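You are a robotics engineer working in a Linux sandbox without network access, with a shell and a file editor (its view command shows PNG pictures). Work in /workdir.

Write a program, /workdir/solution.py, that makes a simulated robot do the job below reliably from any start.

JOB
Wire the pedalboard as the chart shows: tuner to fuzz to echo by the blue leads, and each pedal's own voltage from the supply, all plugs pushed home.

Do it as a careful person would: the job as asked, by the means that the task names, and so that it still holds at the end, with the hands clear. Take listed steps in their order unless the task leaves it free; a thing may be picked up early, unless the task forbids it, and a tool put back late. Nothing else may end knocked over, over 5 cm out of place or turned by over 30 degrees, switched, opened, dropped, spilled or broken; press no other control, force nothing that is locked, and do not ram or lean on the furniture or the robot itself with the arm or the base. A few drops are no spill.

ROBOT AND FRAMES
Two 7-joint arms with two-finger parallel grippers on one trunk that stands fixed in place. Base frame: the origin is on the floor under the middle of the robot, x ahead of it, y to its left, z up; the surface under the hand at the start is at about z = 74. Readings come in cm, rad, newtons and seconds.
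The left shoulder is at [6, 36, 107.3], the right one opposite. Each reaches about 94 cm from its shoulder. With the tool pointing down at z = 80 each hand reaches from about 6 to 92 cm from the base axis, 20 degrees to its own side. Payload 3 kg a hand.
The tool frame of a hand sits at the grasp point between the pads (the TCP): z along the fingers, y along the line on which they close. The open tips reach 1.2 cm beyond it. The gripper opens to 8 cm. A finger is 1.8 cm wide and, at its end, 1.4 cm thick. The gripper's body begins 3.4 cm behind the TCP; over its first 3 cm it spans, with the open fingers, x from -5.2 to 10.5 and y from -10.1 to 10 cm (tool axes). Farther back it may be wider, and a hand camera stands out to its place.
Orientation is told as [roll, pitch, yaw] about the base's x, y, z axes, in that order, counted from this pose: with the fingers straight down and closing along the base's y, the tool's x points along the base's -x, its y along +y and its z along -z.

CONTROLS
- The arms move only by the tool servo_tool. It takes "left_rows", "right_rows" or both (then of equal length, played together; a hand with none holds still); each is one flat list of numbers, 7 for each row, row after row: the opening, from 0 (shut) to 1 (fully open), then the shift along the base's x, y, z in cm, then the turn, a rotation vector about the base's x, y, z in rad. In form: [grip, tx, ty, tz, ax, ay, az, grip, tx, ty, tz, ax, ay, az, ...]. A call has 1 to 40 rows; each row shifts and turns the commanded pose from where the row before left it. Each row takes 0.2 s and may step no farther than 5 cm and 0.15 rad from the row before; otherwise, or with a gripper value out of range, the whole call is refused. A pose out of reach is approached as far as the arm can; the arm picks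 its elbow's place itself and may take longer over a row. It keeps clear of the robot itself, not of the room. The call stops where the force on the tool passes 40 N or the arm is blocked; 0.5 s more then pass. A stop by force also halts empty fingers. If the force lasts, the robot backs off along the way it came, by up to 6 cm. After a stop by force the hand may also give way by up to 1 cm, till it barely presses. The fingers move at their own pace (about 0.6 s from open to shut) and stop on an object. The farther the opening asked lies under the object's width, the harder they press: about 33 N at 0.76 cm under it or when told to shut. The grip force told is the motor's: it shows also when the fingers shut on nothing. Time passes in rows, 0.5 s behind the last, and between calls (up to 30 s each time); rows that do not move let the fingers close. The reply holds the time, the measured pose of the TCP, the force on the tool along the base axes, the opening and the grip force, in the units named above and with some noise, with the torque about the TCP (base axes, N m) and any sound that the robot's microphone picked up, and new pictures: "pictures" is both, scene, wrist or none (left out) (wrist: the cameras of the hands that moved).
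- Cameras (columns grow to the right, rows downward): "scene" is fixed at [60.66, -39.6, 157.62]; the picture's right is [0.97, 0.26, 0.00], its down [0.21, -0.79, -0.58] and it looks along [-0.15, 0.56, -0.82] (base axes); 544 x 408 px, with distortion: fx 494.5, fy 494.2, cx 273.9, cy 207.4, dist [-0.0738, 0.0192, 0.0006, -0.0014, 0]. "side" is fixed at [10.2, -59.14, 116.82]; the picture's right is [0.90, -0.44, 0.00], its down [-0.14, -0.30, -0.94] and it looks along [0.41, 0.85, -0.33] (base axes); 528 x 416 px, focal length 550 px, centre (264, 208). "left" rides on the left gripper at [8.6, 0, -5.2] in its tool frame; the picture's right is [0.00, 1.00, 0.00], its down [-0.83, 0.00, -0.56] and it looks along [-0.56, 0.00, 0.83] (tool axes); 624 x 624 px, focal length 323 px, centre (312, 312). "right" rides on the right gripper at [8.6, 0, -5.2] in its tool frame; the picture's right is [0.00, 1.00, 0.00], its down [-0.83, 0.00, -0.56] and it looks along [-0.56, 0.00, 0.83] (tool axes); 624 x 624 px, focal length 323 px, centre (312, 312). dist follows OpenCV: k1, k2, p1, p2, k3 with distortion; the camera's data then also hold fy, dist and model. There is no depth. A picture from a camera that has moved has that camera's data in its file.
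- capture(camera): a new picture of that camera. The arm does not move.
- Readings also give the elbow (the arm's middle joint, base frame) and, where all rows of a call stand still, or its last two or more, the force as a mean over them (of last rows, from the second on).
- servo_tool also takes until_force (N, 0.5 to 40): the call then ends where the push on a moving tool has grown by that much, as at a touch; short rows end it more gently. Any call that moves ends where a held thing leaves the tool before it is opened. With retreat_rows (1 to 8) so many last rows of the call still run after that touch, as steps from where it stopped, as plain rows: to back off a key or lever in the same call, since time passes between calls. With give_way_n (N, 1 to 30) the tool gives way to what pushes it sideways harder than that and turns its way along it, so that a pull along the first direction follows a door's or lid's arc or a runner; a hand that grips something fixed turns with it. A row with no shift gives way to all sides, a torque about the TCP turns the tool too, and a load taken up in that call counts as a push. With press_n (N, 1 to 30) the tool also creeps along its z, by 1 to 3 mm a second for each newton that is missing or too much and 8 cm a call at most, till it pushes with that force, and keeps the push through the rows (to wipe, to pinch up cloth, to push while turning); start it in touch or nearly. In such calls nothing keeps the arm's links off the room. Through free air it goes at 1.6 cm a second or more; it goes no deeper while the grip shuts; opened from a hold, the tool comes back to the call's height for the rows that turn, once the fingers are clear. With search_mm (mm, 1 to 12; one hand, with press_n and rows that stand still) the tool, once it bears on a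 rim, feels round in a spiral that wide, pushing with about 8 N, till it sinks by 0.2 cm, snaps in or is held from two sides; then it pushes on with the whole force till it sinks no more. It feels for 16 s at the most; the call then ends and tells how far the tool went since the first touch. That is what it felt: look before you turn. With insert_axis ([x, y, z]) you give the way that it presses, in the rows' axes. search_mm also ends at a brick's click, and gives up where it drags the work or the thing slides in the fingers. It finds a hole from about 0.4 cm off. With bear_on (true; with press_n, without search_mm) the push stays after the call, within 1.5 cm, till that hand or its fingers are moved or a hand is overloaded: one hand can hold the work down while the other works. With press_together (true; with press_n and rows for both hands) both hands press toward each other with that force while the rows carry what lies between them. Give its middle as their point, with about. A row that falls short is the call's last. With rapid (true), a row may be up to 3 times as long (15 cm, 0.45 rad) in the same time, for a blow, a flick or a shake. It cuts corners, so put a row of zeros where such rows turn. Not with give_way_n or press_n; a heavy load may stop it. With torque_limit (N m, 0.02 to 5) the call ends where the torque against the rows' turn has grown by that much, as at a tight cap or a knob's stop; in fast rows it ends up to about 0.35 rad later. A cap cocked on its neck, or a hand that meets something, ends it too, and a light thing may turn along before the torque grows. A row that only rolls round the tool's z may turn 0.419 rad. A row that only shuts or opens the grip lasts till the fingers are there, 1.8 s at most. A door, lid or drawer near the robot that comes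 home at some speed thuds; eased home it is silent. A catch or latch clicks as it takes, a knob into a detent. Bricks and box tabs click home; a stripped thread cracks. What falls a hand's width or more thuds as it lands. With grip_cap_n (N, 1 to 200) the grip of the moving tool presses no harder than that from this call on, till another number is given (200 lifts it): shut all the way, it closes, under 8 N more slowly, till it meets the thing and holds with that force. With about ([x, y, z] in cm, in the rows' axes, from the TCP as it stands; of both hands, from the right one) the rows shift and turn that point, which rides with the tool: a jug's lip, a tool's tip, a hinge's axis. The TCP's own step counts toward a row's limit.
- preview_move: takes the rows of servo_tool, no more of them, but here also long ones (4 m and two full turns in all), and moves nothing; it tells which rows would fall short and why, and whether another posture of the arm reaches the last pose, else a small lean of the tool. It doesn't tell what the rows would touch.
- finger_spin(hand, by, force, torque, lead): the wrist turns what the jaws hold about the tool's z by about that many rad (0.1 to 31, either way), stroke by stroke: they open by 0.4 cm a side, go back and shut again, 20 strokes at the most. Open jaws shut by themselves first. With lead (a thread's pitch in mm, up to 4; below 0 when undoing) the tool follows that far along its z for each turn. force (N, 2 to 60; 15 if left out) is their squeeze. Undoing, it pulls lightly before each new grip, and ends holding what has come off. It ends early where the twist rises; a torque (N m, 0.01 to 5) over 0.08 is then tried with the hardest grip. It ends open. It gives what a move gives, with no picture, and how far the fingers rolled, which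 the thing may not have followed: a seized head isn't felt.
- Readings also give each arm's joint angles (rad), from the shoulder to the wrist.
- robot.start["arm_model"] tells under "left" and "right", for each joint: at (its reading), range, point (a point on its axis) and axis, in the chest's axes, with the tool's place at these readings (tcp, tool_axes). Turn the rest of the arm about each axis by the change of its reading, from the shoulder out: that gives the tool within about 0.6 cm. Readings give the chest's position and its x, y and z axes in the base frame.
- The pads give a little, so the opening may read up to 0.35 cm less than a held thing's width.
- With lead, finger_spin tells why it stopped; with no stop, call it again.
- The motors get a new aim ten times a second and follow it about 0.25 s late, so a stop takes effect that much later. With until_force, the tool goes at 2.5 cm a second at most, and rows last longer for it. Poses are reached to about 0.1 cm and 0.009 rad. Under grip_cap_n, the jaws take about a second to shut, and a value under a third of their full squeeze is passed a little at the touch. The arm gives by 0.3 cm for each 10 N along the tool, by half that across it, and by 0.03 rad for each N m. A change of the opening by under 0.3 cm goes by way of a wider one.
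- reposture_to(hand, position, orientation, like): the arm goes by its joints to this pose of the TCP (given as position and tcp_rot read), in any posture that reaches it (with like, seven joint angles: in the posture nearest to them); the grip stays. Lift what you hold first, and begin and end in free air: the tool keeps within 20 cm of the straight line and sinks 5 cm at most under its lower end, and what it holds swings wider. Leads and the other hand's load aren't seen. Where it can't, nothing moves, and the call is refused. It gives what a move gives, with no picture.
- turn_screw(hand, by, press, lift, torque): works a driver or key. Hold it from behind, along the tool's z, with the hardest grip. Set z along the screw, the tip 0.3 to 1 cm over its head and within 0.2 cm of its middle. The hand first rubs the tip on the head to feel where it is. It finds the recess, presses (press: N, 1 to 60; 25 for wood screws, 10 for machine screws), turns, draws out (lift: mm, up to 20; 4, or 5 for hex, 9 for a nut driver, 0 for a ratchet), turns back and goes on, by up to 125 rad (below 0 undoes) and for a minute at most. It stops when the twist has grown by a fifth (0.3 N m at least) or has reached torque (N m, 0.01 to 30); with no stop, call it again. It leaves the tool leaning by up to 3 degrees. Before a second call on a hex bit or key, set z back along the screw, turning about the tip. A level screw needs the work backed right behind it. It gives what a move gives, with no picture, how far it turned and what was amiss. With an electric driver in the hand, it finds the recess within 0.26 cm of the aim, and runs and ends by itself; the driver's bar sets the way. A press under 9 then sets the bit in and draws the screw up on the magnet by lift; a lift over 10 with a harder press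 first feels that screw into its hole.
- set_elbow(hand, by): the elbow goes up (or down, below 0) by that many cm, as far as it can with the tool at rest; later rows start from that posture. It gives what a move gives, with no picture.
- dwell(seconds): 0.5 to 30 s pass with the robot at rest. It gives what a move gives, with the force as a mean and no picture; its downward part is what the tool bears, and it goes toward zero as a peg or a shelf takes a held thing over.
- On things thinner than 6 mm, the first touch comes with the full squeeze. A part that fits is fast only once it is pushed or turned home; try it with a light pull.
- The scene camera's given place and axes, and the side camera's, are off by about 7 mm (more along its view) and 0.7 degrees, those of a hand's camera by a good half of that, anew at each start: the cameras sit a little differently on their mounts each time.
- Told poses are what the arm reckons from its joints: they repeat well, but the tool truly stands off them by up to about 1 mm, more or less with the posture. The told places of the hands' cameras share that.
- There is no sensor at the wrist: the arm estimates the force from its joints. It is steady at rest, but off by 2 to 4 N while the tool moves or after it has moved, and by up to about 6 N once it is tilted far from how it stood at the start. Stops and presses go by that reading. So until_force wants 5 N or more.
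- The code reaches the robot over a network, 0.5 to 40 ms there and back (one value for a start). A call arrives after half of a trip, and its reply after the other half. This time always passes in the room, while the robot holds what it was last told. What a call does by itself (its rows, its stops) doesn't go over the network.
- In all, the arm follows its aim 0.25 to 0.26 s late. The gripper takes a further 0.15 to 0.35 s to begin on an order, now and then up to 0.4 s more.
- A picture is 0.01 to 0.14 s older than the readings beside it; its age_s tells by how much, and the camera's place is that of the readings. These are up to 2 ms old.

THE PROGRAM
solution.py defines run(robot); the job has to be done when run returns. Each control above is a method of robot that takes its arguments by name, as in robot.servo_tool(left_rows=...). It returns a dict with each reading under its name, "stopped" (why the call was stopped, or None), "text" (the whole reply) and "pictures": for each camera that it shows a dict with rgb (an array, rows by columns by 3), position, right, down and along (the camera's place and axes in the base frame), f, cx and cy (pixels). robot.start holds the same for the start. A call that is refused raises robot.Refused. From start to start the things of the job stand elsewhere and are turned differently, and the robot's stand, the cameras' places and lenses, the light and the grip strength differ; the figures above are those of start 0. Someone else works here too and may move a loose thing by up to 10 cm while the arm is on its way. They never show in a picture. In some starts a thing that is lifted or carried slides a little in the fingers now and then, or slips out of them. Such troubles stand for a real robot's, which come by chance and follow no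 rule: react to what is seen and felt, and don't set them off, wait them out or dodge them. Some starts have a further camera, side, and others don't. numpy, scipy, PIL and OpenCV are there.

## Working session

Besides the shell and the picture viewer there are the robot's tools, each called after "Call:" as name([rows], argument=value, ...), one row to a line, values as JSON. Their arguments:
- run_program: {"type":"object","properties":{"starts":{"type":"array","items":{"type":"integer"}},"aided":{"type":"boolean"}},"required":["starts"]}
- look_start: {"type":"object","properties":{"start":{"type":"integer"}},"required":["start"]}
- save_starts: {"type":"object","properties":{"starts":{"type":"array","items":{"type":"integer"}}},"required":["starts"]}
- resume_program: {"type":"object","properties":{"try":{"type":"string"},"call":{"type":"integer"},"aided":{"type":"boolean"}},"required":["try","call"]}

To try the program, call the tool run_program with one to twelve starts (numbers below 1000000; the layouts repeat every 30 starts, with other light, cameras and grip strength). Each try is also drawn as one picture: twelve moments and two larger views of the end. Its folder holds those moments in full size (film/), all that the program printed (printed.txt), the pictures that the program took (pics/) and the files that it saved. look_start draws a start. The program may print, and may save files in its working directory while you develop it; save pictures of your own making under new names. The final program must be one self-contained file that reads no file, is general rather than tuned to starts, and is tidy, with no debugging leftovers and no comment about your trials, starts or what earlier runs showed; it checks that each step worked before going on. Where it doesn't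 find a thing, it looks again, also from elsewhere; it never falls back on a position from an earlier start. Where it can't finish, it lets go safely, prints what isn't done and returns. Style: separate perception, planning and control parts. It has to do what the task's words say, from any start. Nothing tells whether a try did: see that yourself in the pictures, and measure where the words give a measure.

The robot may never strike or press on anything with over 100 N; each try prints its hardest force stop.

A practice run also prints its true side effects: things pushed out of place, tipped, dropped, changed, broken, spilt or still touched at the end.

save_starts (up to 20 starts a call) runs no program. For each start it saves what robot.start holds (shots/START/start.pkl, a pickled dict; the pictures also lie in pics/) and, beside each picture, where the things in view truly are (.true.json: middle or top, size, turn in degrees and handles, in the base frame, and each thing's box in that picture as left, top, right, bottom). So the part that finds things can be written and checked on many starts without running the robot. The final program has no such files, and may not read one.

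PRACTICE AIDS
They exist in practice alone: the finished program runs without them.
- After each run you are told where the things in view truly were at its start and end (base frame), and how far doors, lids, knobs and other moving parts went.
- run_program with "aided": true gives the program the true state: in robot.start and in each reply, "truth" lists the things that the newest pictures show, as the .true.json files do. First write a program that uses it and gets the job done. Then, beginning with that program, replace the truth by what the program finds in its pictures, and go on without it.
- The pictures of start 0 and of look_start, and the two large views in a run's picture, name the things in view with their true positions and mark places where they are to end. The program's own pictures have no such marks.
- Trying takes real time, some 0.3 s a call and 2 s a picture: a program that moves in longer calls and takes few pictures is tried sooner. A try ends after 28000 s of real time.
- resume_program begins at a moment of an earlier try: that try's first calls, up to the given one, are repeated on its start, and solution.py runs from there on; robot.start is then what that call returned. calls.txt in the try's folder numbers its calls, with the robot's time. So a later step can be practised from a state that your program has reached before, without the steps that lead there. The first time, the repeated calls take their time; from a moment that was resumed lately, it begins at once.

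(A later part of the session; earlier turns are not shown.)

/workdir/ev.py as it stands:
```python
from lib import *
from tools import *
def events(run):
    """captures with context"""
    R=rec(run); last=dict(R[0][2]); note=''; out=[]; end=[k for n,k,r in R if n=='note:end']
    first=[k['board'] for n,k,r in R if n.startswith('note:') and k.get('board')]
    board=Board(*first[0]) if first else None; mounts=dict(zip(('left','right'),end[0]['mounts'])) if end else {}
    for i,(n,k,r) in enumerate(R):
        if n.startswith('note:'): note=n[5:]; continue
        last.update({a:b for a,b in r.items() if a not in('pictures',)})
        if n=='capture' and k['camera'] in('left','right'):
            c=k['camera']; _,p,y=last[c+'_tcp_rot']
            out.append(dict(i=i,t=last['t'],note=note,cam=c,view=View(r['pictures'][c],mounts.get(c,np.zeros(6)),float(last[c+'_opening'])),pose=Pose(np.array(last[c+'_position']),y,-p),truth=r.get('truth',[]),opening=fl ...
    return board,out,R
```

```bash
cd /workdir; cat src/h_job.py
```

```text
# ======================================================================================
# Control: the job
# ======================================================================================

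Choice = namedtuple("Choice", "cost arm grasp move")


class Job:
    MOST_STEPS = 40
    SURVEYS = ((0.0, 12.0), (14.0, 14.0), (-14.0, 14.0))
    PROUD = 0.27                  # a plug that stands out so much farther than its neighbours is not home

    def __init__(self, robot):
        self.robot, self.readings, self.sounds = robot, dict(robot.start), set()
        self.left, self.right = (Arm(robot, side, self.readings, self.sounds) for side in ("left", "right"))
        self.arm = self.left
        self.board = self.room = None
        self.board_doubted = False
        self.filled = []          # sockets with a plug in them, the latest last
        self.unsure = {}          # of these, the ones whose plug may not be home, and by how much
        self.strangers = []       # the loose plugs that are of the kind of the lead in work, but not its own
        self.memory = Memory()
        self.landing = None, 0.0  # the socket and the side of the latest landing
        self.undoing = None       # the wire that is being taken out again
        self.troubles = 0
        self.put_back = None      # where the plug in the hand may be laid down

    def run(self):
        for _ in range(self.MOST_STEPS):
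            try:
                if self.next_step():
                    print("The pedalboard is wired.")
                    return
            except (Trouble, self.robot.Refused) as trouble:
                print("Trouble:", trouble)
                self.troubles += 1
                self.let_go()
        undone = [f"{left.name} to {right.name}" for left, right in self.open_wires()]
        undone += [f"pushing home the plug in {socket.name}" for socket in self.unsure]
        print("Not done:", ", ".join(undone) or "the last check that all plugs are home")

    def next_step(self):
        """Do the next piece of the work; returns whether the job is done."""
        begun = [wire for wire in self.open_wires() if set(wire) & set(self.filled)]
        if self.room is None:
            self.find_board()
        elif "pop" in self.sounds:
            print("A plug was heard to come out.")
            self.sounds.clear()
            self.inspect()
        elif self.unsure:
            self.reseat(*self.unsure.popitem())
        elif begun:
            self.finish_wire(begun[0])
        elif self.open_wires():
            self.begin_wire()
        elif self.inspect():
            self.arm.park()
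            return True
        return False

    def open_wires(self):
        return [wire for wire in CHART if not set(wire) <= set(self.filled)]

    # ---- Looking ----

    def use(self, arm):
        if arm is not self.arm:
            self.arm.park()
            self.arm = arm
        if not arm.calibrated:
            self.calibrate()

    def overlook(self, side, out):
        self.arm.asked_opening = FULL_OPENING
        self.arm.travel(Pose(self.board.point(side, out, TABLE + 27.0), self.board.yaw, -0.15))
        return self.arm.look()

    def find_board(self):
        """Find the board, at first roughly and then by its sockets, and map the table around it."""
        self.right.park()
        self.board = search_board([View(picture) for picture in self.robot.start["pictures"].values()])
        for x, y in ((45, 20), (55, 5), (60, 28), (45, -10)):
            if self.board is None:
                self.left.travel(Pose(np.array([x, y, HANG_HEIGHT]), 0.0))
                scene = View(self.robot.capture(camera="scene")["pictures"]["scene"])
                self.board = search_board([self.left.look(), scene])
        if self.board is None:
            raise Trouble("the pedalboard is nowhere to be seen")
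        views = [self.overlook(side, 12.0) for side in (12.0, 0.0, -12.0)]
        self.board = search_board(views) or self.board
        self.calibrate()
        self.room = Room([view.with_mount(self.left.mount) for view in views], self.board)

    def calibrate(self):
        """Look at the sockets from several sides, to learn how the hand's camera sits."""
        arm, board, views = self.arm, self.board, []
        stands = [(-13, 13, 15, 0.45, 0.25), (-3, 13, 14, -0.4, 0.25), (0, 8, 12, 0, 0),
                  (3, 13, 14, 0.4, 0.25), (13, 13, 15, -0.45, 0.25)]
        if arm is self.right:
            stands = [(-24, 13, 15, 0.5, 0.25), (-18, 9, 13, 0.0, 0.1), (-12, 13, 14, -0.3, 0.25),
                      (-12, 12, 13, 0.5, 0.25), (-6, 12, 14, 0.1, 0.25)]
        for side, out, height, turn, tilt in stands:
            pose = Pose(board.point(side, out, TABLE + height), board.yaw + turn, tilt)
            if arm.reaches(pose):
                arm.travel(pose)
                views.append(arm.look())
        doubt = [1.0, 1.0, 0.05, 0.05] if arm is self.left else [0.1, 0.1, 0.05, 0.004]
        empty = [socket for socket in SOCKETS.values() if socket not in self.filled]
        board, mount, agreeing = fit_sockets(views, board, empty, arm.mount, doubt,
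                                             [0.4, 0.4, 0.5, 0.008, 0.008, 0.008], 1.0)
        if len(agreeing) < 4:
            raise Trouble(f"the {arm.side} camera does not find the sockets")
        arm.mount, arm.calibrated = mount, True
        if arm is self.left:
            self.board = board

    def check_board(self, view):
        """Find the board anew if this overview shows it elsewhere; returns an overview to go by."""
        rough = search_board([view])
        if rough and (np.linalg.norm(rough.origin - self.board.origin) > 2.0 or abs(rough.yaw - self.board.yaw) > 0.08):
            print("The board has moved.")
            self.board = rough
        elif not self.board_doubted:
            return view
        self.board_doubted = False
        self.calibrate()
        return self.overlook(*self.SURVEYS[0])

    def scene(self, view, around, margin, least=LIKELY_PLUG):
        ground = Ground(view, self.board, Grid.around(around.reshape(-1, 3), margin, 10))
        plugs = [plug for kind in (PATCH, POWER) for plug in find_plugs(ground, self.room, kind, least)]
        return Scene(self.board, self.room, ground, plugs, frozenset(self.filled))

    def surveys(self):
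        """Scenes of the whole table, each from another stand."""
        self.use(self.left)
        for side, out in self.SURVEYS:
            view = self.check_board(self.overlook(side + 3.0 * np.sin(2.0 * self.troubles), out))
            yield self.scene(view, self.board.point([-38, 38], [[0], [30]], 0), 1.0)

    def loose_leads(self, scene):
        return [lead for kind in {wire[0].kind for wire in CHART if wire not in scene.wires}
                for lead in find_loose_leads(scene.ground, scene.plugs_of(kind))]

    def watch(self, socket):
        """A view of the plug in this socket from above."""
        poses = [watch_pose(self.board, socket)]
        self.use(self.left if self.left.reaches(*poses) else self.right)
        self.arm.asked_opening = FULL_OPENING
        self.arm.travel(*poses)
        return self.arm.look()

    def inspect(self):
        """Look at every plug from close by; returns whether all are home."""
        sockets = sorted(self.filled, key=lambda socket: -socket.side)
        views = {socket: self.watch(socket) for socket in sockets}
        gaps = {socket: seat_gap([views[near] for near in sockets if abs(near.side - socket.side) < 6.0],
                                 self.board, socket) for socket in sockets}
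        print("  seats", np.round([gaps[socket] for socket in sockets], 2))
        for socket, gap in gaps.items():
            around = sorted(sockets, key=lambda other: abs(other.side - socket.side))[1:4]
            if gap - min(np.median([gaps[other] for other in around] or 0.0), 0.3) > self.PROUD:
                self.unsure[socket] = gap
        return not self.unsure

    # ---- Choosing what to do next ----

    def choose(self, options, arms=None):
        """Of (cost, grasp, move) options the cheapest that an arm can do, as a Choice; or None."""
        price = cache(self.memory.price)
        ranked = sorted((Choice(cost + price(grasp) + 0.8 * (arm is self.right), arm, grasp, move)
                         for cost, grasp, move in options if price(grasp) < FAIR_GRASP + 1.5
                         for arm in arms or (self.left, self.right)), key=lambda choice: choice.cost)
        failures = Counter()
        for choice in ranked:
            _, arm, grasp, move = choice
            if failures[arm, grasp] < 6 and failures[arm, move] < 6:
                poses = move.poses(self.board, grasp.pose)
                if not arm.reaches(*poses[:2]):
                    failures[arm, grasp] += 6
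                elif arm.reaches(*poses):
                    return choice
                elif not any(arm.kinematics.too_far(pose) for pose in poses):
                    failures.update([(arm, grasp), (arm, move)])
        return None

    def best_sight(self):
        """The survey that shows most of the loose leads, and these leads."""
        sights = []
        for scene in self.surveys():
            leads = self.loose_leads(scene)
            sights.append((sum(len(lead.plugs) == 2 for lead in leads), scene, leads))
            if sights[-1][0] >= len(self.open_wires()):
                break
        return max(sights, key=lambda sight: sight[0])[1:]

    def decide(self, scene, leads):
        """The lead to go on with and how, or None for how if a wire has to make way for it.

        A lead that cannot be taken well is dealt with first, as every further wire makes that harder.
        """
        outlook = Outlook(scene, leads, self.memory)
        choices = {lead: self.choose(outlook.moves(lead, desperate=False)) for lead in leads}
        stuck = [lead for lead in leads if not choices[lead] and len(lead.plugs) == 2 and not outlook.hemmed_in(lead)]
        if stuck or not any(choices.values()):
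            for lead in stuck or leads:
                if choice := self.choose(outlook.moves(lead, desperate=True)):
                    return lead, choice
            if scene.wires and leads and sum(self.memory.undone.values()) < 4:
                return (stuck or leads)[0], None
        if not any(choices.values()):
            raise Trouble("no loose lead can be taken")
        return min(((lead, choice) for lead, choice in choices.items() if choice), key=lambda pair: pair[1].cost)

    def begin_wire(self):
        scene, leads = self.best_sight()
        lead, choice = self.decide(scene, leads)
        if choice is None:
            return self.unwire(wire_over(lead, scene, self.filled))
        self.strangers = [plug for other in leads if other is not lead and len(other.plugs) == 2
                          for plug in other.plugs if plug.kind is lead.kind]
        return self.carry(scene, choice) if choice.move.plug else self.carry_by_cord(lead, choice)

    def finish_wire(self, wire):
        done, socket = sorted(wire, key=lambda socket: socket not in self.filled)
        last = sum(other[0].kind is socket.kind for other in self.open_wires()) == 1
        for scene in self.surveys():
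            if wire is self.undoing:
                break
            lead = find_other_end(scene.ground, scene.plugs_of(socket.kind), seated_plug(self.board, done),
                                  None if last else self.strangers)
            if lead:
                move = Carry(lead.plugs[0], socket)
                if choice := self.choose((0.0, grasp, move) for grasp in plug_grasps(scene, move.plug)):
                    return self.carry(scene, choice)
                break
        self.memory.landings.append(self.landing)
        leads = [other for other in self.loose_leads(scene) if len(other.plugs) == 2]
        again = wire is not self.undoing and len(self.memory.failed_landings(done)) < 2
        outlook = Outlook(replace(scene, filled=scene.filled - {done}), leads, self.memory)
        choice = self.choose(outlook.withdrawals(wire, done, again))
        if choice is None:
            raise Trouble(f"the other plug of the lead in {done.name} cannot be taken")
        return self.lay_again(done, choice)

    # ---- Handling ----

    def carry(self, scene, choice):
        """Look at a plug from close by, take it, and put it into its socket or lay it down elsewhere."""
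        _, arm, grasp, move = choice
        goal = move.socket.name if move.socket else "a better place"
        print(f"Taking a {move.plug.kind.name} plug to {goal} with the {arm.side} hand.")
        poses = move.poses(self.board, grasp.pose)
        overhead = (poses[0].shifted(ahead * heading(grasp.pose.yaw)) for ahead in (5.0, 2.5, 0.0))
        overhead = next((pose for pose in overhead
                         if scene.clearance(pose, grasp.opening) > 0 and arm.reaches(pose, *poses)), poses[0])
        self.approach(arm, grasp, (overhead, *poses))

        scene = self.scene(arm.look(), move.plug.middle, 9.0, least=0.5)
        plug = next((plug for plug in scene.plugs if plug.same_as(move.plug)), None)
        move = replace(move, plug=plug)
        choice = plug and self.choose(((0.7 * abs(other.pose.yaw - grasp.pose.yaw), other, move)
                                       for other in plug_grasps(scene, plug)), [arm])
        self.memory.mishaps.append((choice.grasp if choice else grasp).pose)
        if not choice:
            raise Trouble("there is no room for the fingers" if plug else "the plug is not where it was seen")
        arm.prepare(*move.poses(self.board, choice.grasp.pose))
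        self.deliver(move, Hold.of(plug, self.take(choice.grasp)))
        self.memory.mishaps.pop()

    def carry_by_cord(self, lead, choice):
        _, arm, grasp, move = choice
        print(f"Taking a {lead.kind.name} cord to a better place with the {arm.side} hand.")
        self.approach(arm, grasp, move.poses(self.board, grasp.pose))
        self.memory.mishaps.append(grasp.pose)
        self.take(grasp)
        self.deliver(move, None)
        self.memory.mishaps.pop()

    def take_plugged(self, plug, shift):
        """Take a plug that sticks in a socket, with a hand that can then shift it; returns the hand's pose."""
        slide = Slide(shift)
        choice = self.choose((0.0, socket_grasp(plug, tilt), slide) for tilt in (0.0, 0.2))
        if choice is None:
            raise Trouble("a plug in its socket is out of reach")
        self.approach(choice.arm, choice.grasp, slide.poses(self.board, choice.grasp.pose))
        return self.take(choice.grasp)

    def unwire(self, wire):
        """Draw out one plug of a finished wire; the lead is then laid aside by the other."""
        socket = max(wire, key=self.filled.index)
        print(f"Unplugging {socket.name} to make way for another lead.")
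        self.memory.undone[wire] += 1
        self.take_plugged(seated_plug(self.board, socket), -6.0 * heading(self.board.yaw))
        self.draw_out(socket)
        self.undoing, self.put_back = wire, None
        self.open_and_rise()

    def lay_again(self, socket, choice):
        """Pull a lead's only plug out again and let the lead down anew."""
        _, arm, grasp, move = choice
        print(f"Laying the lead in {socket.name} again with the {arm.side} hand.")
        self.approach(arm, grasp, move.poses(self.board, grasp.pose))
        hold = Hold.of(move.plug, self.take(grasp))
        self.draw_out(socket)
        self.undoing = None
        self.deliver(move, hold)

    def reseat(self, socket, gap):
        """Push home a plug that stands out of its socket by about `gap`; if it does not snap, put it in anew."""
        gap = seat_gap([self.watch(socket)], self.board, socket, gap)
        if gap == np.inf:
            self.filled.remove(socket)
            raise Trouble(f"the plug has come out of {socket.name}")
        print(f"Pushing the plug in {socket.name} home.")
        plug, shift = seated_plug(self.board, socket), gap * heading(self.board.yaw)
        plug = replace(plug, middle=plug.middle - shift)
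        pose = self.take_plugged(plug, shift)
        if self.push(pose.shifted(shift), plug.kind, search=False):
            return self.release(socket)
        self.draw_out(socket)
        return self.plug_in(socket, Hold.of(plug, pose))

    def approach(self, arm, grasp, poses):
        self.use(arm)
        arm.asked_opening = grasp.opening
        arm.prepare(*poses)
        arm.move(poses[0])

    def take(self, grasp):
        """Go down on a thing and shut the fingers; returns the pose in which they hold it."""
        arm, height = self.arm, grasp.pose.position[2]
        arm.asked_opening = grasp.opening
        arm.move(grasp.pose.at_height(FREE_HEIGHT), grasp.pose.at_height(max(TABLE + 6.0, height + 2.5)))
        if arm.try_move(grasp.pose, speed=2.5, eased=True, until_force=8.0):
            if arm.pose.position[2] > height + max(grasp.width / 2 - 0.1, 0.15):
                raise Trouble("something is in the way of the fingers")
            arm.try_move(arm.pose.shifted(0.08 * UP))
        arm.set_opening(0.0)
        opening = arm.opening
        if not grasp.width - 0.3 < opening < grasp.width + 0.12:
            arm.set_opening(grasp.opening)
            raise Trouble(f"the fingers shut to {opening:.2f} cm, not to {grasp.width:.2f} cm")
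        pose = arm.pose
        self.put_back = pose if height < PEDAL_BOTTOM else None
        if grasp.retreat:
            arm.try_move(pose.shifted(0.2 * UP - grasp.retreat * heading(pose.yaw)), speed=2.5, until_force=8.0)
        return pose

    def draw_out(self, socket):
        arm = self.arm
        if arm.try_move(arm.pose.shifted(-(socket.kind.tip + 1.0) * heading(arm.pose.yaw)), speed=2.5, until_force=30.0):
            self.unsure[socket] = 0.5
            raise Trouble(f"the plug does not come out of {socket.name}")
        self.filled.remove(socket)
        self.sounds.clear()
        self.put_back = Landing(socket.side).laid(self.board, arm.pose.tilt)

    def deliver(self, move, hold):
        """Carry the held plug where it is to go. Near plugged leads, feel for a snag while lifting."""
        arm, start = self.arm, self.arm.pose
        up, down = move.route(self.board, start)
        if len(self.open_wires()) == len(CHART):
            arm.move(*up, speed=12.0)
        elif arm.try_move(*up, speed=2.5, until_force=8.0):
            raise Trouble("the lead is caught or has slipped out")
        if move.landing is None:
            arm.move(*down, speed=12.0)
        else:
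            self.put_back = move.landing.laid(self.board, start.tilt)
            self.landing = move.socket, move.landing.side
            arm.move(down[0], speed=14.0, turn_rate=0.6, eased=True)
            arm.move(*down[1:], speed=10.0)
        if move.socket is None:
            self.memory.shuffles += 1
            self.put_down()
        else:
            self.plug_in(move.socket, hold)
            self.memory.shuffles *= move.landing is not None

    def sight(self, socket, hold):
        """Look over the held plug at its socket; returns how the plug is held and where the board truly is."""
        arm = self.arm
        for lower in (0.0, 0.9):
            arm.move(ready_pose(self.board, socket, hold.tilt).shifted(-lower * UP), speed=10.0)
            view = View(arm.look().picture, arm.mount)
            hold, match = measure_hold(view, arm.pose, hold)
            print("  hold", np.round([*hold.middle, hold.tilt, match], 2)) if match < 0.3 or lower else 0
            if match < 0.25 or not -0.25 < hold.tilt < 0.5:
                raise Trouble("the plug does not sit well in the fingers")
            tip = arm.pose.position + arm.pose.axes @ hold.middle + socket.kind.tip * heading(self.board.yaw)
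            hidden = view.cast(tip, self.board.origin[2] - 0.9)
            board, _, agreeing = fit_sockets([view], self.board, [socket], arm.mount,
                                             [0.2, 0.2, 0.2, 0.001], [0] * 6, 0.7)
            if agreeing and (lower or self.board.local(hidden)[1] > 1.0):
                return hold, board
        self.board_doubted = True
        raise Trouble(f"{socket.name} is not where it was")

    def plug_in(self, socket, hold):
        """Put the held plug into a socket. Only its snap tells that it is home."""
        arm, kind = self.arm, socket.kind
        for attempt in range(3):
            hold, board = self.sight(socket, hold)
            above, lined_up, home = way_in(board, socket, hold)
            short = -finger_room(board, home)
            if short > 0.4 * (kind.tip - kind.seated):
                raise Trouble("the plug has slid too far back in the fingers")
            arm.move(above, lined_up, speed=8.0)
            snapped = self.push(home, kind, search=attempt > 0)
            gap = (home.position - arm.pose.position) @ heading(board.yaw)
            print("  push", snapped, round(gap, 2), round(short, 2))
            if snapped:
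                return self.release(socket)
            if short > -0.2 and abs(gap - short) < 0.4:
                self.unsure[socket] = gap
                return self.release(socket)
            arm.move(lined_up, above, speed=5.0)
        raise Trouble(f"the plug does not go into {socket.name}")

    def push(self, home, kind, search):
        """Push the lined-up plug in, as far as the fingers allow; returns whether it snapped home.

        A plug that has gone in askew is set straight by a little lowering or raising of the hand.
        """
        arm, ahead = self.arm, heading(home.yaw)
        deepest = home.shifted(min(1.3, finger_room(self.board, home) + 0.5) * ahead)
        self.sounds.discard("snap")
        if search:
            arm.send([[0.0] * 6] * 5, press_n=kind.push - 2, search_mm=4, insert_axis=ahead.tolist())
        else:
            arm.try_move(deepest, speed=1.5, until_force=kind.push)
        start = arm.pose
        for rise in (-0.3, 0.3):
            if "snap" not in self.sounds:
                eased = start.shifted(rise * UP - 0.25 * ahead)
                further = max((deepest.position - eased.position) @ ahead, 0.3)
                arm.try_move(eased, eased.shifted(further * ahead), speed=1.5, until_force=kind.push)
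                print("  rock", rise, "snap" in self.sounds)
        return "snap" in self.sounds

    def release(self, socket):
        if socket not in self.filled:
            self.filled.append(socket)
        self.put_back = None
        self.open_and_rise()

    def put_down(self):
        arm, place = self.arm, self.put_back
        self.put_back = None
        arm.try_move(place.at_height(np.clip(arm.pose.position[2], TABLE + 7.0, FREE_HEIGHT)),
                     place.at_height(TABLE + 5.0), speed=10.0)
        arm.try_move(place.shifted(0.15 * UP), speed=2.5, eased=True, until_force=7.0)
        self.open_and_rise()

    def open_and_rise(self):
        """Let go and rise. If a plugged cord hangs on a finger, go down again and turn out of it."""
        arm = self.arm
        if arm.asked_opening == 0.0:
            arm.set_opening(arm.opening + 0.9)
        low = arm.pose.at_height(FREE_HEIGHT)
        if arm.pose.position[2] < FREE_HEIGHT - 0.5:
            arm.move(low, speed=10.0)
        high = low.at_height(SHED_HEIGHT)
        if not self.filled or arm.pose.position[2] > SHED_HEIGHT - 0.5 or not arm.reaches(high):
            return
        arm.asked_opening = FULL_OPENING
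        arm.prepare(high)
        for turn in (0.8, -0.8, 1.4, -1.4):
            if not arm.try_move(arm.pose.at_height(SHED_HEIGHT), speed=2.5, until_force=7.0):
                return
            print("A cord hangs on a finger.")
            self.board_doubted = True
            arm.try_move(low, replace(low, yaw=low.yaw + turn).shifted(3.0 * heading(self.board.yaw)), speed=8.0)
        raise Trouble("a cord does not come off the fingers")

    def let_go(self):
        """Lay down what the hand holds, and rise."""
        try:
            if self.put_back and self.arm.asked_opening == 0.0 and self.arm.opening > 0.2:
                self.put_down()
            self.open_and_rise()
        except (Trouble, self.robot.Refused) as trouble:
            print("Trouble while letting go:", trouble)


def run(robot):
    Job(robot).run()
```

```bash
cd /workdir; cat src/g_arm.py dev.py rp.py; cat tmp/lay2.py tmp/land2.py
```

```text
# ======================================================================================
# Control: one arm
# ======================================================================================

class Arm:
    """Moves one hand. Both arms share `readings`, the robot's newest reply, and the `sounds` heard lately."""
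    ROW_TIME, MOST_ROWS = 0.2, 40

    def __init__(self, robot, side, readings, sounds):
        self.robot, self.side, self.readings, self.sounds = robot, side, readings, sounds
        self.kinematics = Kinematics(readings["arm_model"][side], np.array(readings["chest position"]),
                                     readings["chest axes"])
        self.asked_opening = FULL_OPENING
        self.mount, self.calibrated = np.zeros(6), False

    def read(self, name):
        return np.array(self.readings[f"{self.side}_{name}"], float)

    @property
    def pose(self):
        _, pitch, yaw = self.read("tcp_rot")
        return Pose(self.read("position"), yaw, -pitch)

    @property
    def opening(self):
        return float(self.read("opening"))

    def note(self, reply):
        self.readings.update(reply)
        self.sounds.update(sound for sound in ("snap", "pop") if sound in str(reply.get("heard", "")))

    def look(self):
        self.note(self.robot.capture(camera=self.side))
        return View(self.readings["pictures"][self.side], self.mount, self.opening)

    def send(self, steps, **options):
        """Run rows of shift and turn; returns why they were stopped, or None."""
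        rows = [float(value) for step in steps for value in (self.asked_opening / FULL_OPENING, *step)]
        self.note(self.robot.servo_tool(**{f"{self.side}_rows": rows}, **options))
        return self.readings["stopped"]

    def try_move(self, *poses, speed=22.0, turn_rate=0.7, eased=False, **options):
        """Go through these poses; returns why the arm was stopped, or None."""
        start, steps = self.pose, []
        position = start.position
        axes = Rotation.from_euler("xyz", self.read("tcp_rot")).as_matrix() * [-1, 1, -1]
        for end in poses:
            for pose in glide(start, end, speed * self.ROW_TIME, turn_rate * self.ROW_TIME, eased):
                steps.append([*(pose.position - position), *Rotation.from_matrix(pose.axes @ axes.T).as_rotvec()])
                position, axes = pose.position, pose.axes
            start = end
        for first in range(0, len(steps), self.MOST_ROWS):
            if self.send(steps[first:first + self.MOST_ROWS], **options):
                break
        return self.readings["stopped"]

    def move(self, *poses, **options):
        stopped = self.try_move(*poses, **options)
        if stopped or np.linalg.norm(self.pose.position - poses[-1].position) > 1.0:
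            raise Trouble(f"the {self.side} hand did not get there: {stopped or 'out of reach'}")

    def set_opening(self, opening):
        self.asked_opening = opening
        self.send([[0.0] * 6])

    def posture_for(self, poses):
        return self.kinematics.posture_for(self.read("joint angles"), self.pose, poses)

    def reaches(self, *poses):
        return self.posture_for(poses) is not None

    def prepare(self, *poses):
        """In free air, swing the elbow to where it suits all of these poses."""
        joints = self.posture_for(poses)
        if joints is None:
            raise Trouble(f"the {self.side} arm has no posture for this move")
        if abs(joints - self.read("joint angles")).max() > 0.01:
            self.note(self.robot.reposture_to(
                hand=self.side, position=self.read("position").tolist(),
                orientation=self.read("tcp_rot").tolist(), like=joints.tolist()))

    def travel(self, pose, speed=22.0):
        self.prepare(pose)
        self.move(pose, speed=speed)

    def park(self):
        """Go up and aside, out of the other arm's way."""
        self.asked_opening = FULL_OPENING
        self.travel(Pose(np.array([42.0, 32.0 * self.kinematics.outward, TABLE + 37.0]), 0.0))
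MOST_TROUBLES=7
class _Enough(BaseException): pass
def run(robot):
    import builtins
    robot=Recorder(robot); job=Job(robot); t0=_time.time(); n=[0]
    def log(*a):
        text=' '.join(map(str,a)); robot.note(text,filled=[s.name for s in job.filled],board=job.board and (job.board.origin,job.board.yaw))
        if text.startswith('  push True'): return
        for x,y in (('Taking a ',''),(' plug to ','>'),(' with the ',' '),(' hand.',''),('a better place','LAY'),('the force on the tool changed by as much as was asked','touch')): text=text.replace(x,y)
        builtins.print('%.0f'%job.readings['t'],text[:110],flush=True)
        n[0]+=text.startswith(('Trouble','Laying','Unplug'))+0.5*('LAY' in text)
        if n[0]>MOST_TROUBLES: raise _Enough()
    globals()['print']=log
    try: job.run()
    except _Enough: pass
    finally:
        job.robot.note('end',board=(job.board.origin,job.board.yaw),mounts=(job.left.mount,job.right.mount))
        builtins.print('real %.0f cpu %.0f'%(_time.time()-t0,_time.process_time()),{k:int(v) for k,v in robot.real.items()},len(job.filled))
from ev import *
np.set_printoptions(legacy='1.25',precision=2,suppress=True,linewidth=200)
class Fake:
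    Refused=KeyError
    def __init__(s,st): s.start=st
_cache={}
def state(run,t):
    """a Job as it stood at the capture nearest t, and that capture"""
    if run not in _cache:
        b,E,R=events(run); _cache[run]=(b,E,R,Room([e['view'] for e in E[:3]],b))
    b,E,R,room=_cache[run]; e=min(E,key=lambda e:abs(e['t']-t))
    job=Job(Fake(R[0][2])); job.board=b; job.room=room; target=None
    for n,k,r in R[1:e['i']+1]:
        if n.startswith('note:Taking') and 'better' not in n: target=[s for s in SOCKETS.values() if ' to '+s.name+' with' in n][0]
        if n.startswith('note:Laying'): target=[s for s in SOCKETS.values() if ' in '+s.name+' again' in n][0]; job.filled=[s for s in job.filled if s is not target]
        if n.startswith('note:  push True'): job.filled+=[target]*(target not in job.filled)
        if n.startswith('note:') and 'filled' in k and not n.startswith(('note:  push True','note:Laying')): job.filled=[SOCKETS[x] for x in k["filled"]]
        if r: job.readings.update({a:v for a,v in r.items() if a!='pictures'})
    job.target=target
    return job,e
def survey_scene(job,e): return job.scene(e['view'],job.board.point([-38,38],[[0],[30]],0),1.0)
def near_scene(job,e): return job.scene(e['view'],e['pose'].position-5*heading(e['pose'].yaw),9.0,least=0.5)
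def say(b,p): return '%s s%.1f d%.1f y%.2f q%.2f'%(p.kind.name,*b.local(p.middle),wrap(p.yaw-b.yaw),p.quality)
def sayg(b,g): return 'y%.2f t%.2f o%.1f c%.1f'%(wrap(g.pose.yaw-b.yaw),g.pose.tilt,g.opening,g.cost)
if __name__=='__main__':
    import sys
    for arg in sys.argv[1:]:
        run,ts=arg.split(':')
        for t in ts.split(','):
            job,e=state(run,float(t)); b=job.board
            sc=survey_scene(job,e) if e['pose'].position[2]>95 else near_scene(job,e)
            print(run,t,[s.name for s in job.filled])
            for p in sc.plugs: print('  ',say(b,p),[sayg(b,g) for g in plug_grasps(sc,p)[:3]])
import sys; sys.path.insert(0,'/workdir')
from ev import *
ims=[]
for run in sys.argv[1:]:
    b,E,R=events(run); last=-9
    for e in E:
        if e['pose'].position[2]>100 and abs(b.local(e['pose'].position)[0])<4 and e['t']-last>9:
            last=e['t']
            S,O=np.meshgrid(np.arange(36,-38,-0.125),np.arange(-4,28,0.125))
            im=e['view'].sample(e['view'].rgb,b.point(S,O,74.6))
            im=np.uint8(255*(im/255)**0.8)
            for s in range(-30,31,10):
                for d in (0,10,20): cv2.circle(im,(int((36-s)*8),int((d+4)*8)),2,(255,255,255),-1)
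            cv2.putText(im,run[4:]+' t%.0f'%e['t'],(5,20),0,0.7,(255,255,0),2); ims.append(im)
sheet(ims,4,'tmp/a.png',0.85)
import sys; sys.path.insert(0,'/workdir')
from ev import *
import glob,os
runs=sys.argv[1:] or sorted(os.path.basename(d) for d in glob.glob('runs/01[5679]_start*'))
for run in runs:
    b,E,R=events(run); note=None; hang=None; last=None; filled=[]
    for i,(n,k,r) in enumerate(R):
        if n.startswith('note:'):
            if k.get('board'): b=Board(*k['board'])
            if n.startswith(('note:Taking','note:Laying')): note=n[5:]; hang=None; filled=k.get('filled',[])
            if n.startswith('note:Trouble'): note=None
            continue
        if not r or 'refused' in r or note is None: continue
        c='right' if 'right_rows' in k else 'left'
        if n=='servo_tool':
            p=np.array(r[c+'_position'])
            if r[c+'_opening']<1.5:
                if p[2]>110: hang=p; tilt=-r[c+'_tcp_rot'][1]
                last=p
        if n=='capture' and hang is not None and r['pictures'].get('left',{}).get('position',[0,0,0])[2]>100:
            kind='patch plug' if ('blue' in note or ' in again' in note or 'out again' in note) else 'power plug'
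            P=[t for t in r.get('truth',[]) if t['name']==kind]
            f=lambda t:np.array(t['centre'])
            P.sort(key=lambda t:np.linalg.norm((f(t)-last)[:2]))
            hs=b.local(hang)[0]
            txt=' '.join('(%.1f,%.1f,z%.0f,y%.0f)'%(b.local(f(t))[0]-hs,b.local(f(t))[1],f(t)[2],(t.get('turn',t.get('yaw',0))+90-np.degrees(b.yaw)+90)%180-90) for t in P if abs(b.local(f(t))[0]-hs)<14 and b.local(f(t))[1]>2)
            print(run[:3]+run[9:],'t%.0f'%r.get('t',0),note.replace('Taking a ','').replace(' with the left hand.','').replace(' plug to','')[:26],'n%d hang %.0f tilt%.1f held %+.1f |'%(len(filled),hs,tilt,b.local(last)[0]-hs),txt); note=None
```

```bash
cd /workdir; cat runs/020_start5/printed.txt | cut -c1-220 | head -120
```

```text
23 black>LAY left
61 blue cord to LAY left
96 blue>tuner out left
137 blue>fuzz in left
164 blue cord to LAY left
222 blue>LAY left
274 black>fuzz 9 V left
329 black>supply 9 V left
359 blue>fuzz out left
411 blue>echo in left
444 black>supply 18 V left
493 Laying the lead in supply 18 V again left
540 Laying the lead in supply 18 V again left
585 black>supply 18 V left
638 Laying the lead in supply 18 V again left
683 black>supply 18 V left
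686 Trouble: the plug is not where it was seen
692 black>echo 18 V left
743 Laying the lead in echo 18 V again left
789 Laying the lead in echo 18 V again left
real 2086 cpu 59 {'reposture_to': 24, 'servo_tool': 1926, 'capture': 75} 7
```

```bash
cd /workdir; python tmp/lay2.py 020_start5; python tmp/land2.py 020_start5 020_start1 020_start3; cat runs/020_start1/printed.txt runs/020_start3/printed.txt | cut -c1-150
```

```text
0205 t0 black a better place n0 hang -17 tilt0.0 held +1.4 | (1.8,9.4,z75,y6) (8.4,11.8,z75,y87) (-5.0,4.8,z75,y7) (8.6,17.5,z75,y84)
0205 t0 blue tuner out n0 hang 9 tilt-0.0 held +7.0 | (-3.7,11.2,z75,y-18)
0205 t0 blue a better place n2 hang 20 tilt0.0 held -0.1 | (-0.0,8.8,z75,y-5) (-8.4,10.8,z75,y-29)
0205 t0 black fuzz 9 V n2 hang -5 tilt-0.0 held +12.2 | (-2.7,6.8,z75,y-40) (-8.0,9.3,z75,y21)
0205 t0 blue fuzz out n4 hang -4 tilt0.0 held +7.1 | (-6.2,11.4,z75,y-52)
0205 t0 black supply 18 V n6 hang -16 tilt0.0 held +13.8 | (3.1,6.3,z75,y-20)
0205 t0 Laying the lead in supply  n7 hang -16 tilt0.0 held +13.7 | (-4.7,4.3,z75,y-35)
0205 t0 Laying the lead in supply  n7 hang 20 tilt0.0 held -0.1 | (0.4,9.6,z75,y-3) (-1.4,6.4,z75,y17)
0205 t0 black supply 18 V n6 hang -13 tilt-0.0 held +10.7 | (-0.2,4.9,z75,y-12)
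0205 t0 Laying the lead in supply  n7 hang 20 tilt-0.0 held -0.0 | (0.5,9.6,z75,y-1) (0.4,6.0,z75,y25)
0205 t0 black echo 18 V n6 hang -3 tilt0.0 held -12.2 | (-1.2,5.8,z75,y11)
0205 t0 Laying the lead in echo 18 n7 hang -6 tilt-0.0 held -9.2 | (-1.4,6.1,z75,y3)
0201 t0 blue a better place n0 hang 17 tilt0.0 held +1.6 | (1.4,9.0,z75,y-7) (-5.5,11.6,z75,y-17)
0201 t0 blue tuner out n0 hang 9 tilt0.0 held +7.0 | (-7.8,11.3,z75,y-60)
0201 t0 blue echo in n2 hang -5 tilt-0.0 held -7.1 | (4.0,8.8,z75,y45)
0201 t0 black fuzz 9 V n4 hang -4 tilt0.0 held +10.6 | (-1.5,11.4,z75,y-16)
0201 t0 black supply 18 V n6 hang -16 tilt-0.0 held +13.7 | (0.6,6.9,z75,y-35)
0201 t0 Laying the lead in supply  n7 hang -19 tilt0.0 held +16.7 | (3.4,7.6,z75,y-37)
0203 t0 black a better place n0 hang -20 tilt-0.0 held +1.5 | (1.7,9.4,z75,y-3) (-0.6,6.9,z75,y19)
0203 t0 black fuzz 9 V n0 hang -5 tilt0.0 held +12.2 | (0.4,6.3,z75,y-28) (-12.4,9.4,z75,y-3)
0203 t0 blue fuzz out n2 hang -5 tilt-0.0 held +8.4 | (-4.0,10.4,z75,y-47)
0203 t0 blue fuzz in n4 hang 17 tilt0.0 held -7.2 | (8.1,10.2,z75,y55)
0203 t0 black supply 18 V n6 hang -16 tilt0.0 held +13.6 | (3.0,6.6,z75,y-25)
0203 t0 Laying the lead in supply  n7 hang -19 tilt0.0 held +16.7 | (-3.2,7.5,z75,y-52)
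18 black cord to LAY left
54 blue>LAY left
93 blue>tuner out left
135 blue>fuzz in left
164 blue cord to LAY left
178 Trouble: the fingers shut to 0.00 cm, not to 0.55 cm
186 black cord to LAY left
235 blue>echo in left
293 blue>fuzz out left
330 black>fuzz 9 V left
384 black>supply 9 V left
414 black>supply 18 V left
465 Laying the lead in supply 18 V again left
511 black>echo 18 V left
551   seats [-0.04 -0.02  0.07 -0.01  0.14  0.14  0.09  0.17]
560 The pedalboard is wired.
real 1363 cpu 58 {'reposture_to': 39, 'servo_tool': 1195, 'capture': 68} 8
20 blue cord to LAY left
58 black>LAY left
96 black>fuzz 9 V left
139 black>supply 9 V left
165 blue>fuzz out left
222 blue>echo in left
255 blue>fuzz in left
305 blue>tuner out left
340 black>supply 18 V left
388 Laying the lead in supply 18 V again left
434 black>echo 18 V left
472   seats [-0.41 -0.34 -0.34 -0.34 -0.25 -0.15 -0.16 -0.24]
482 The pedalboard is wired.
real 1221 cpu 49 {'reposture_to': 20, 'servo_tool': 1084, 'capture': 66} 8
```

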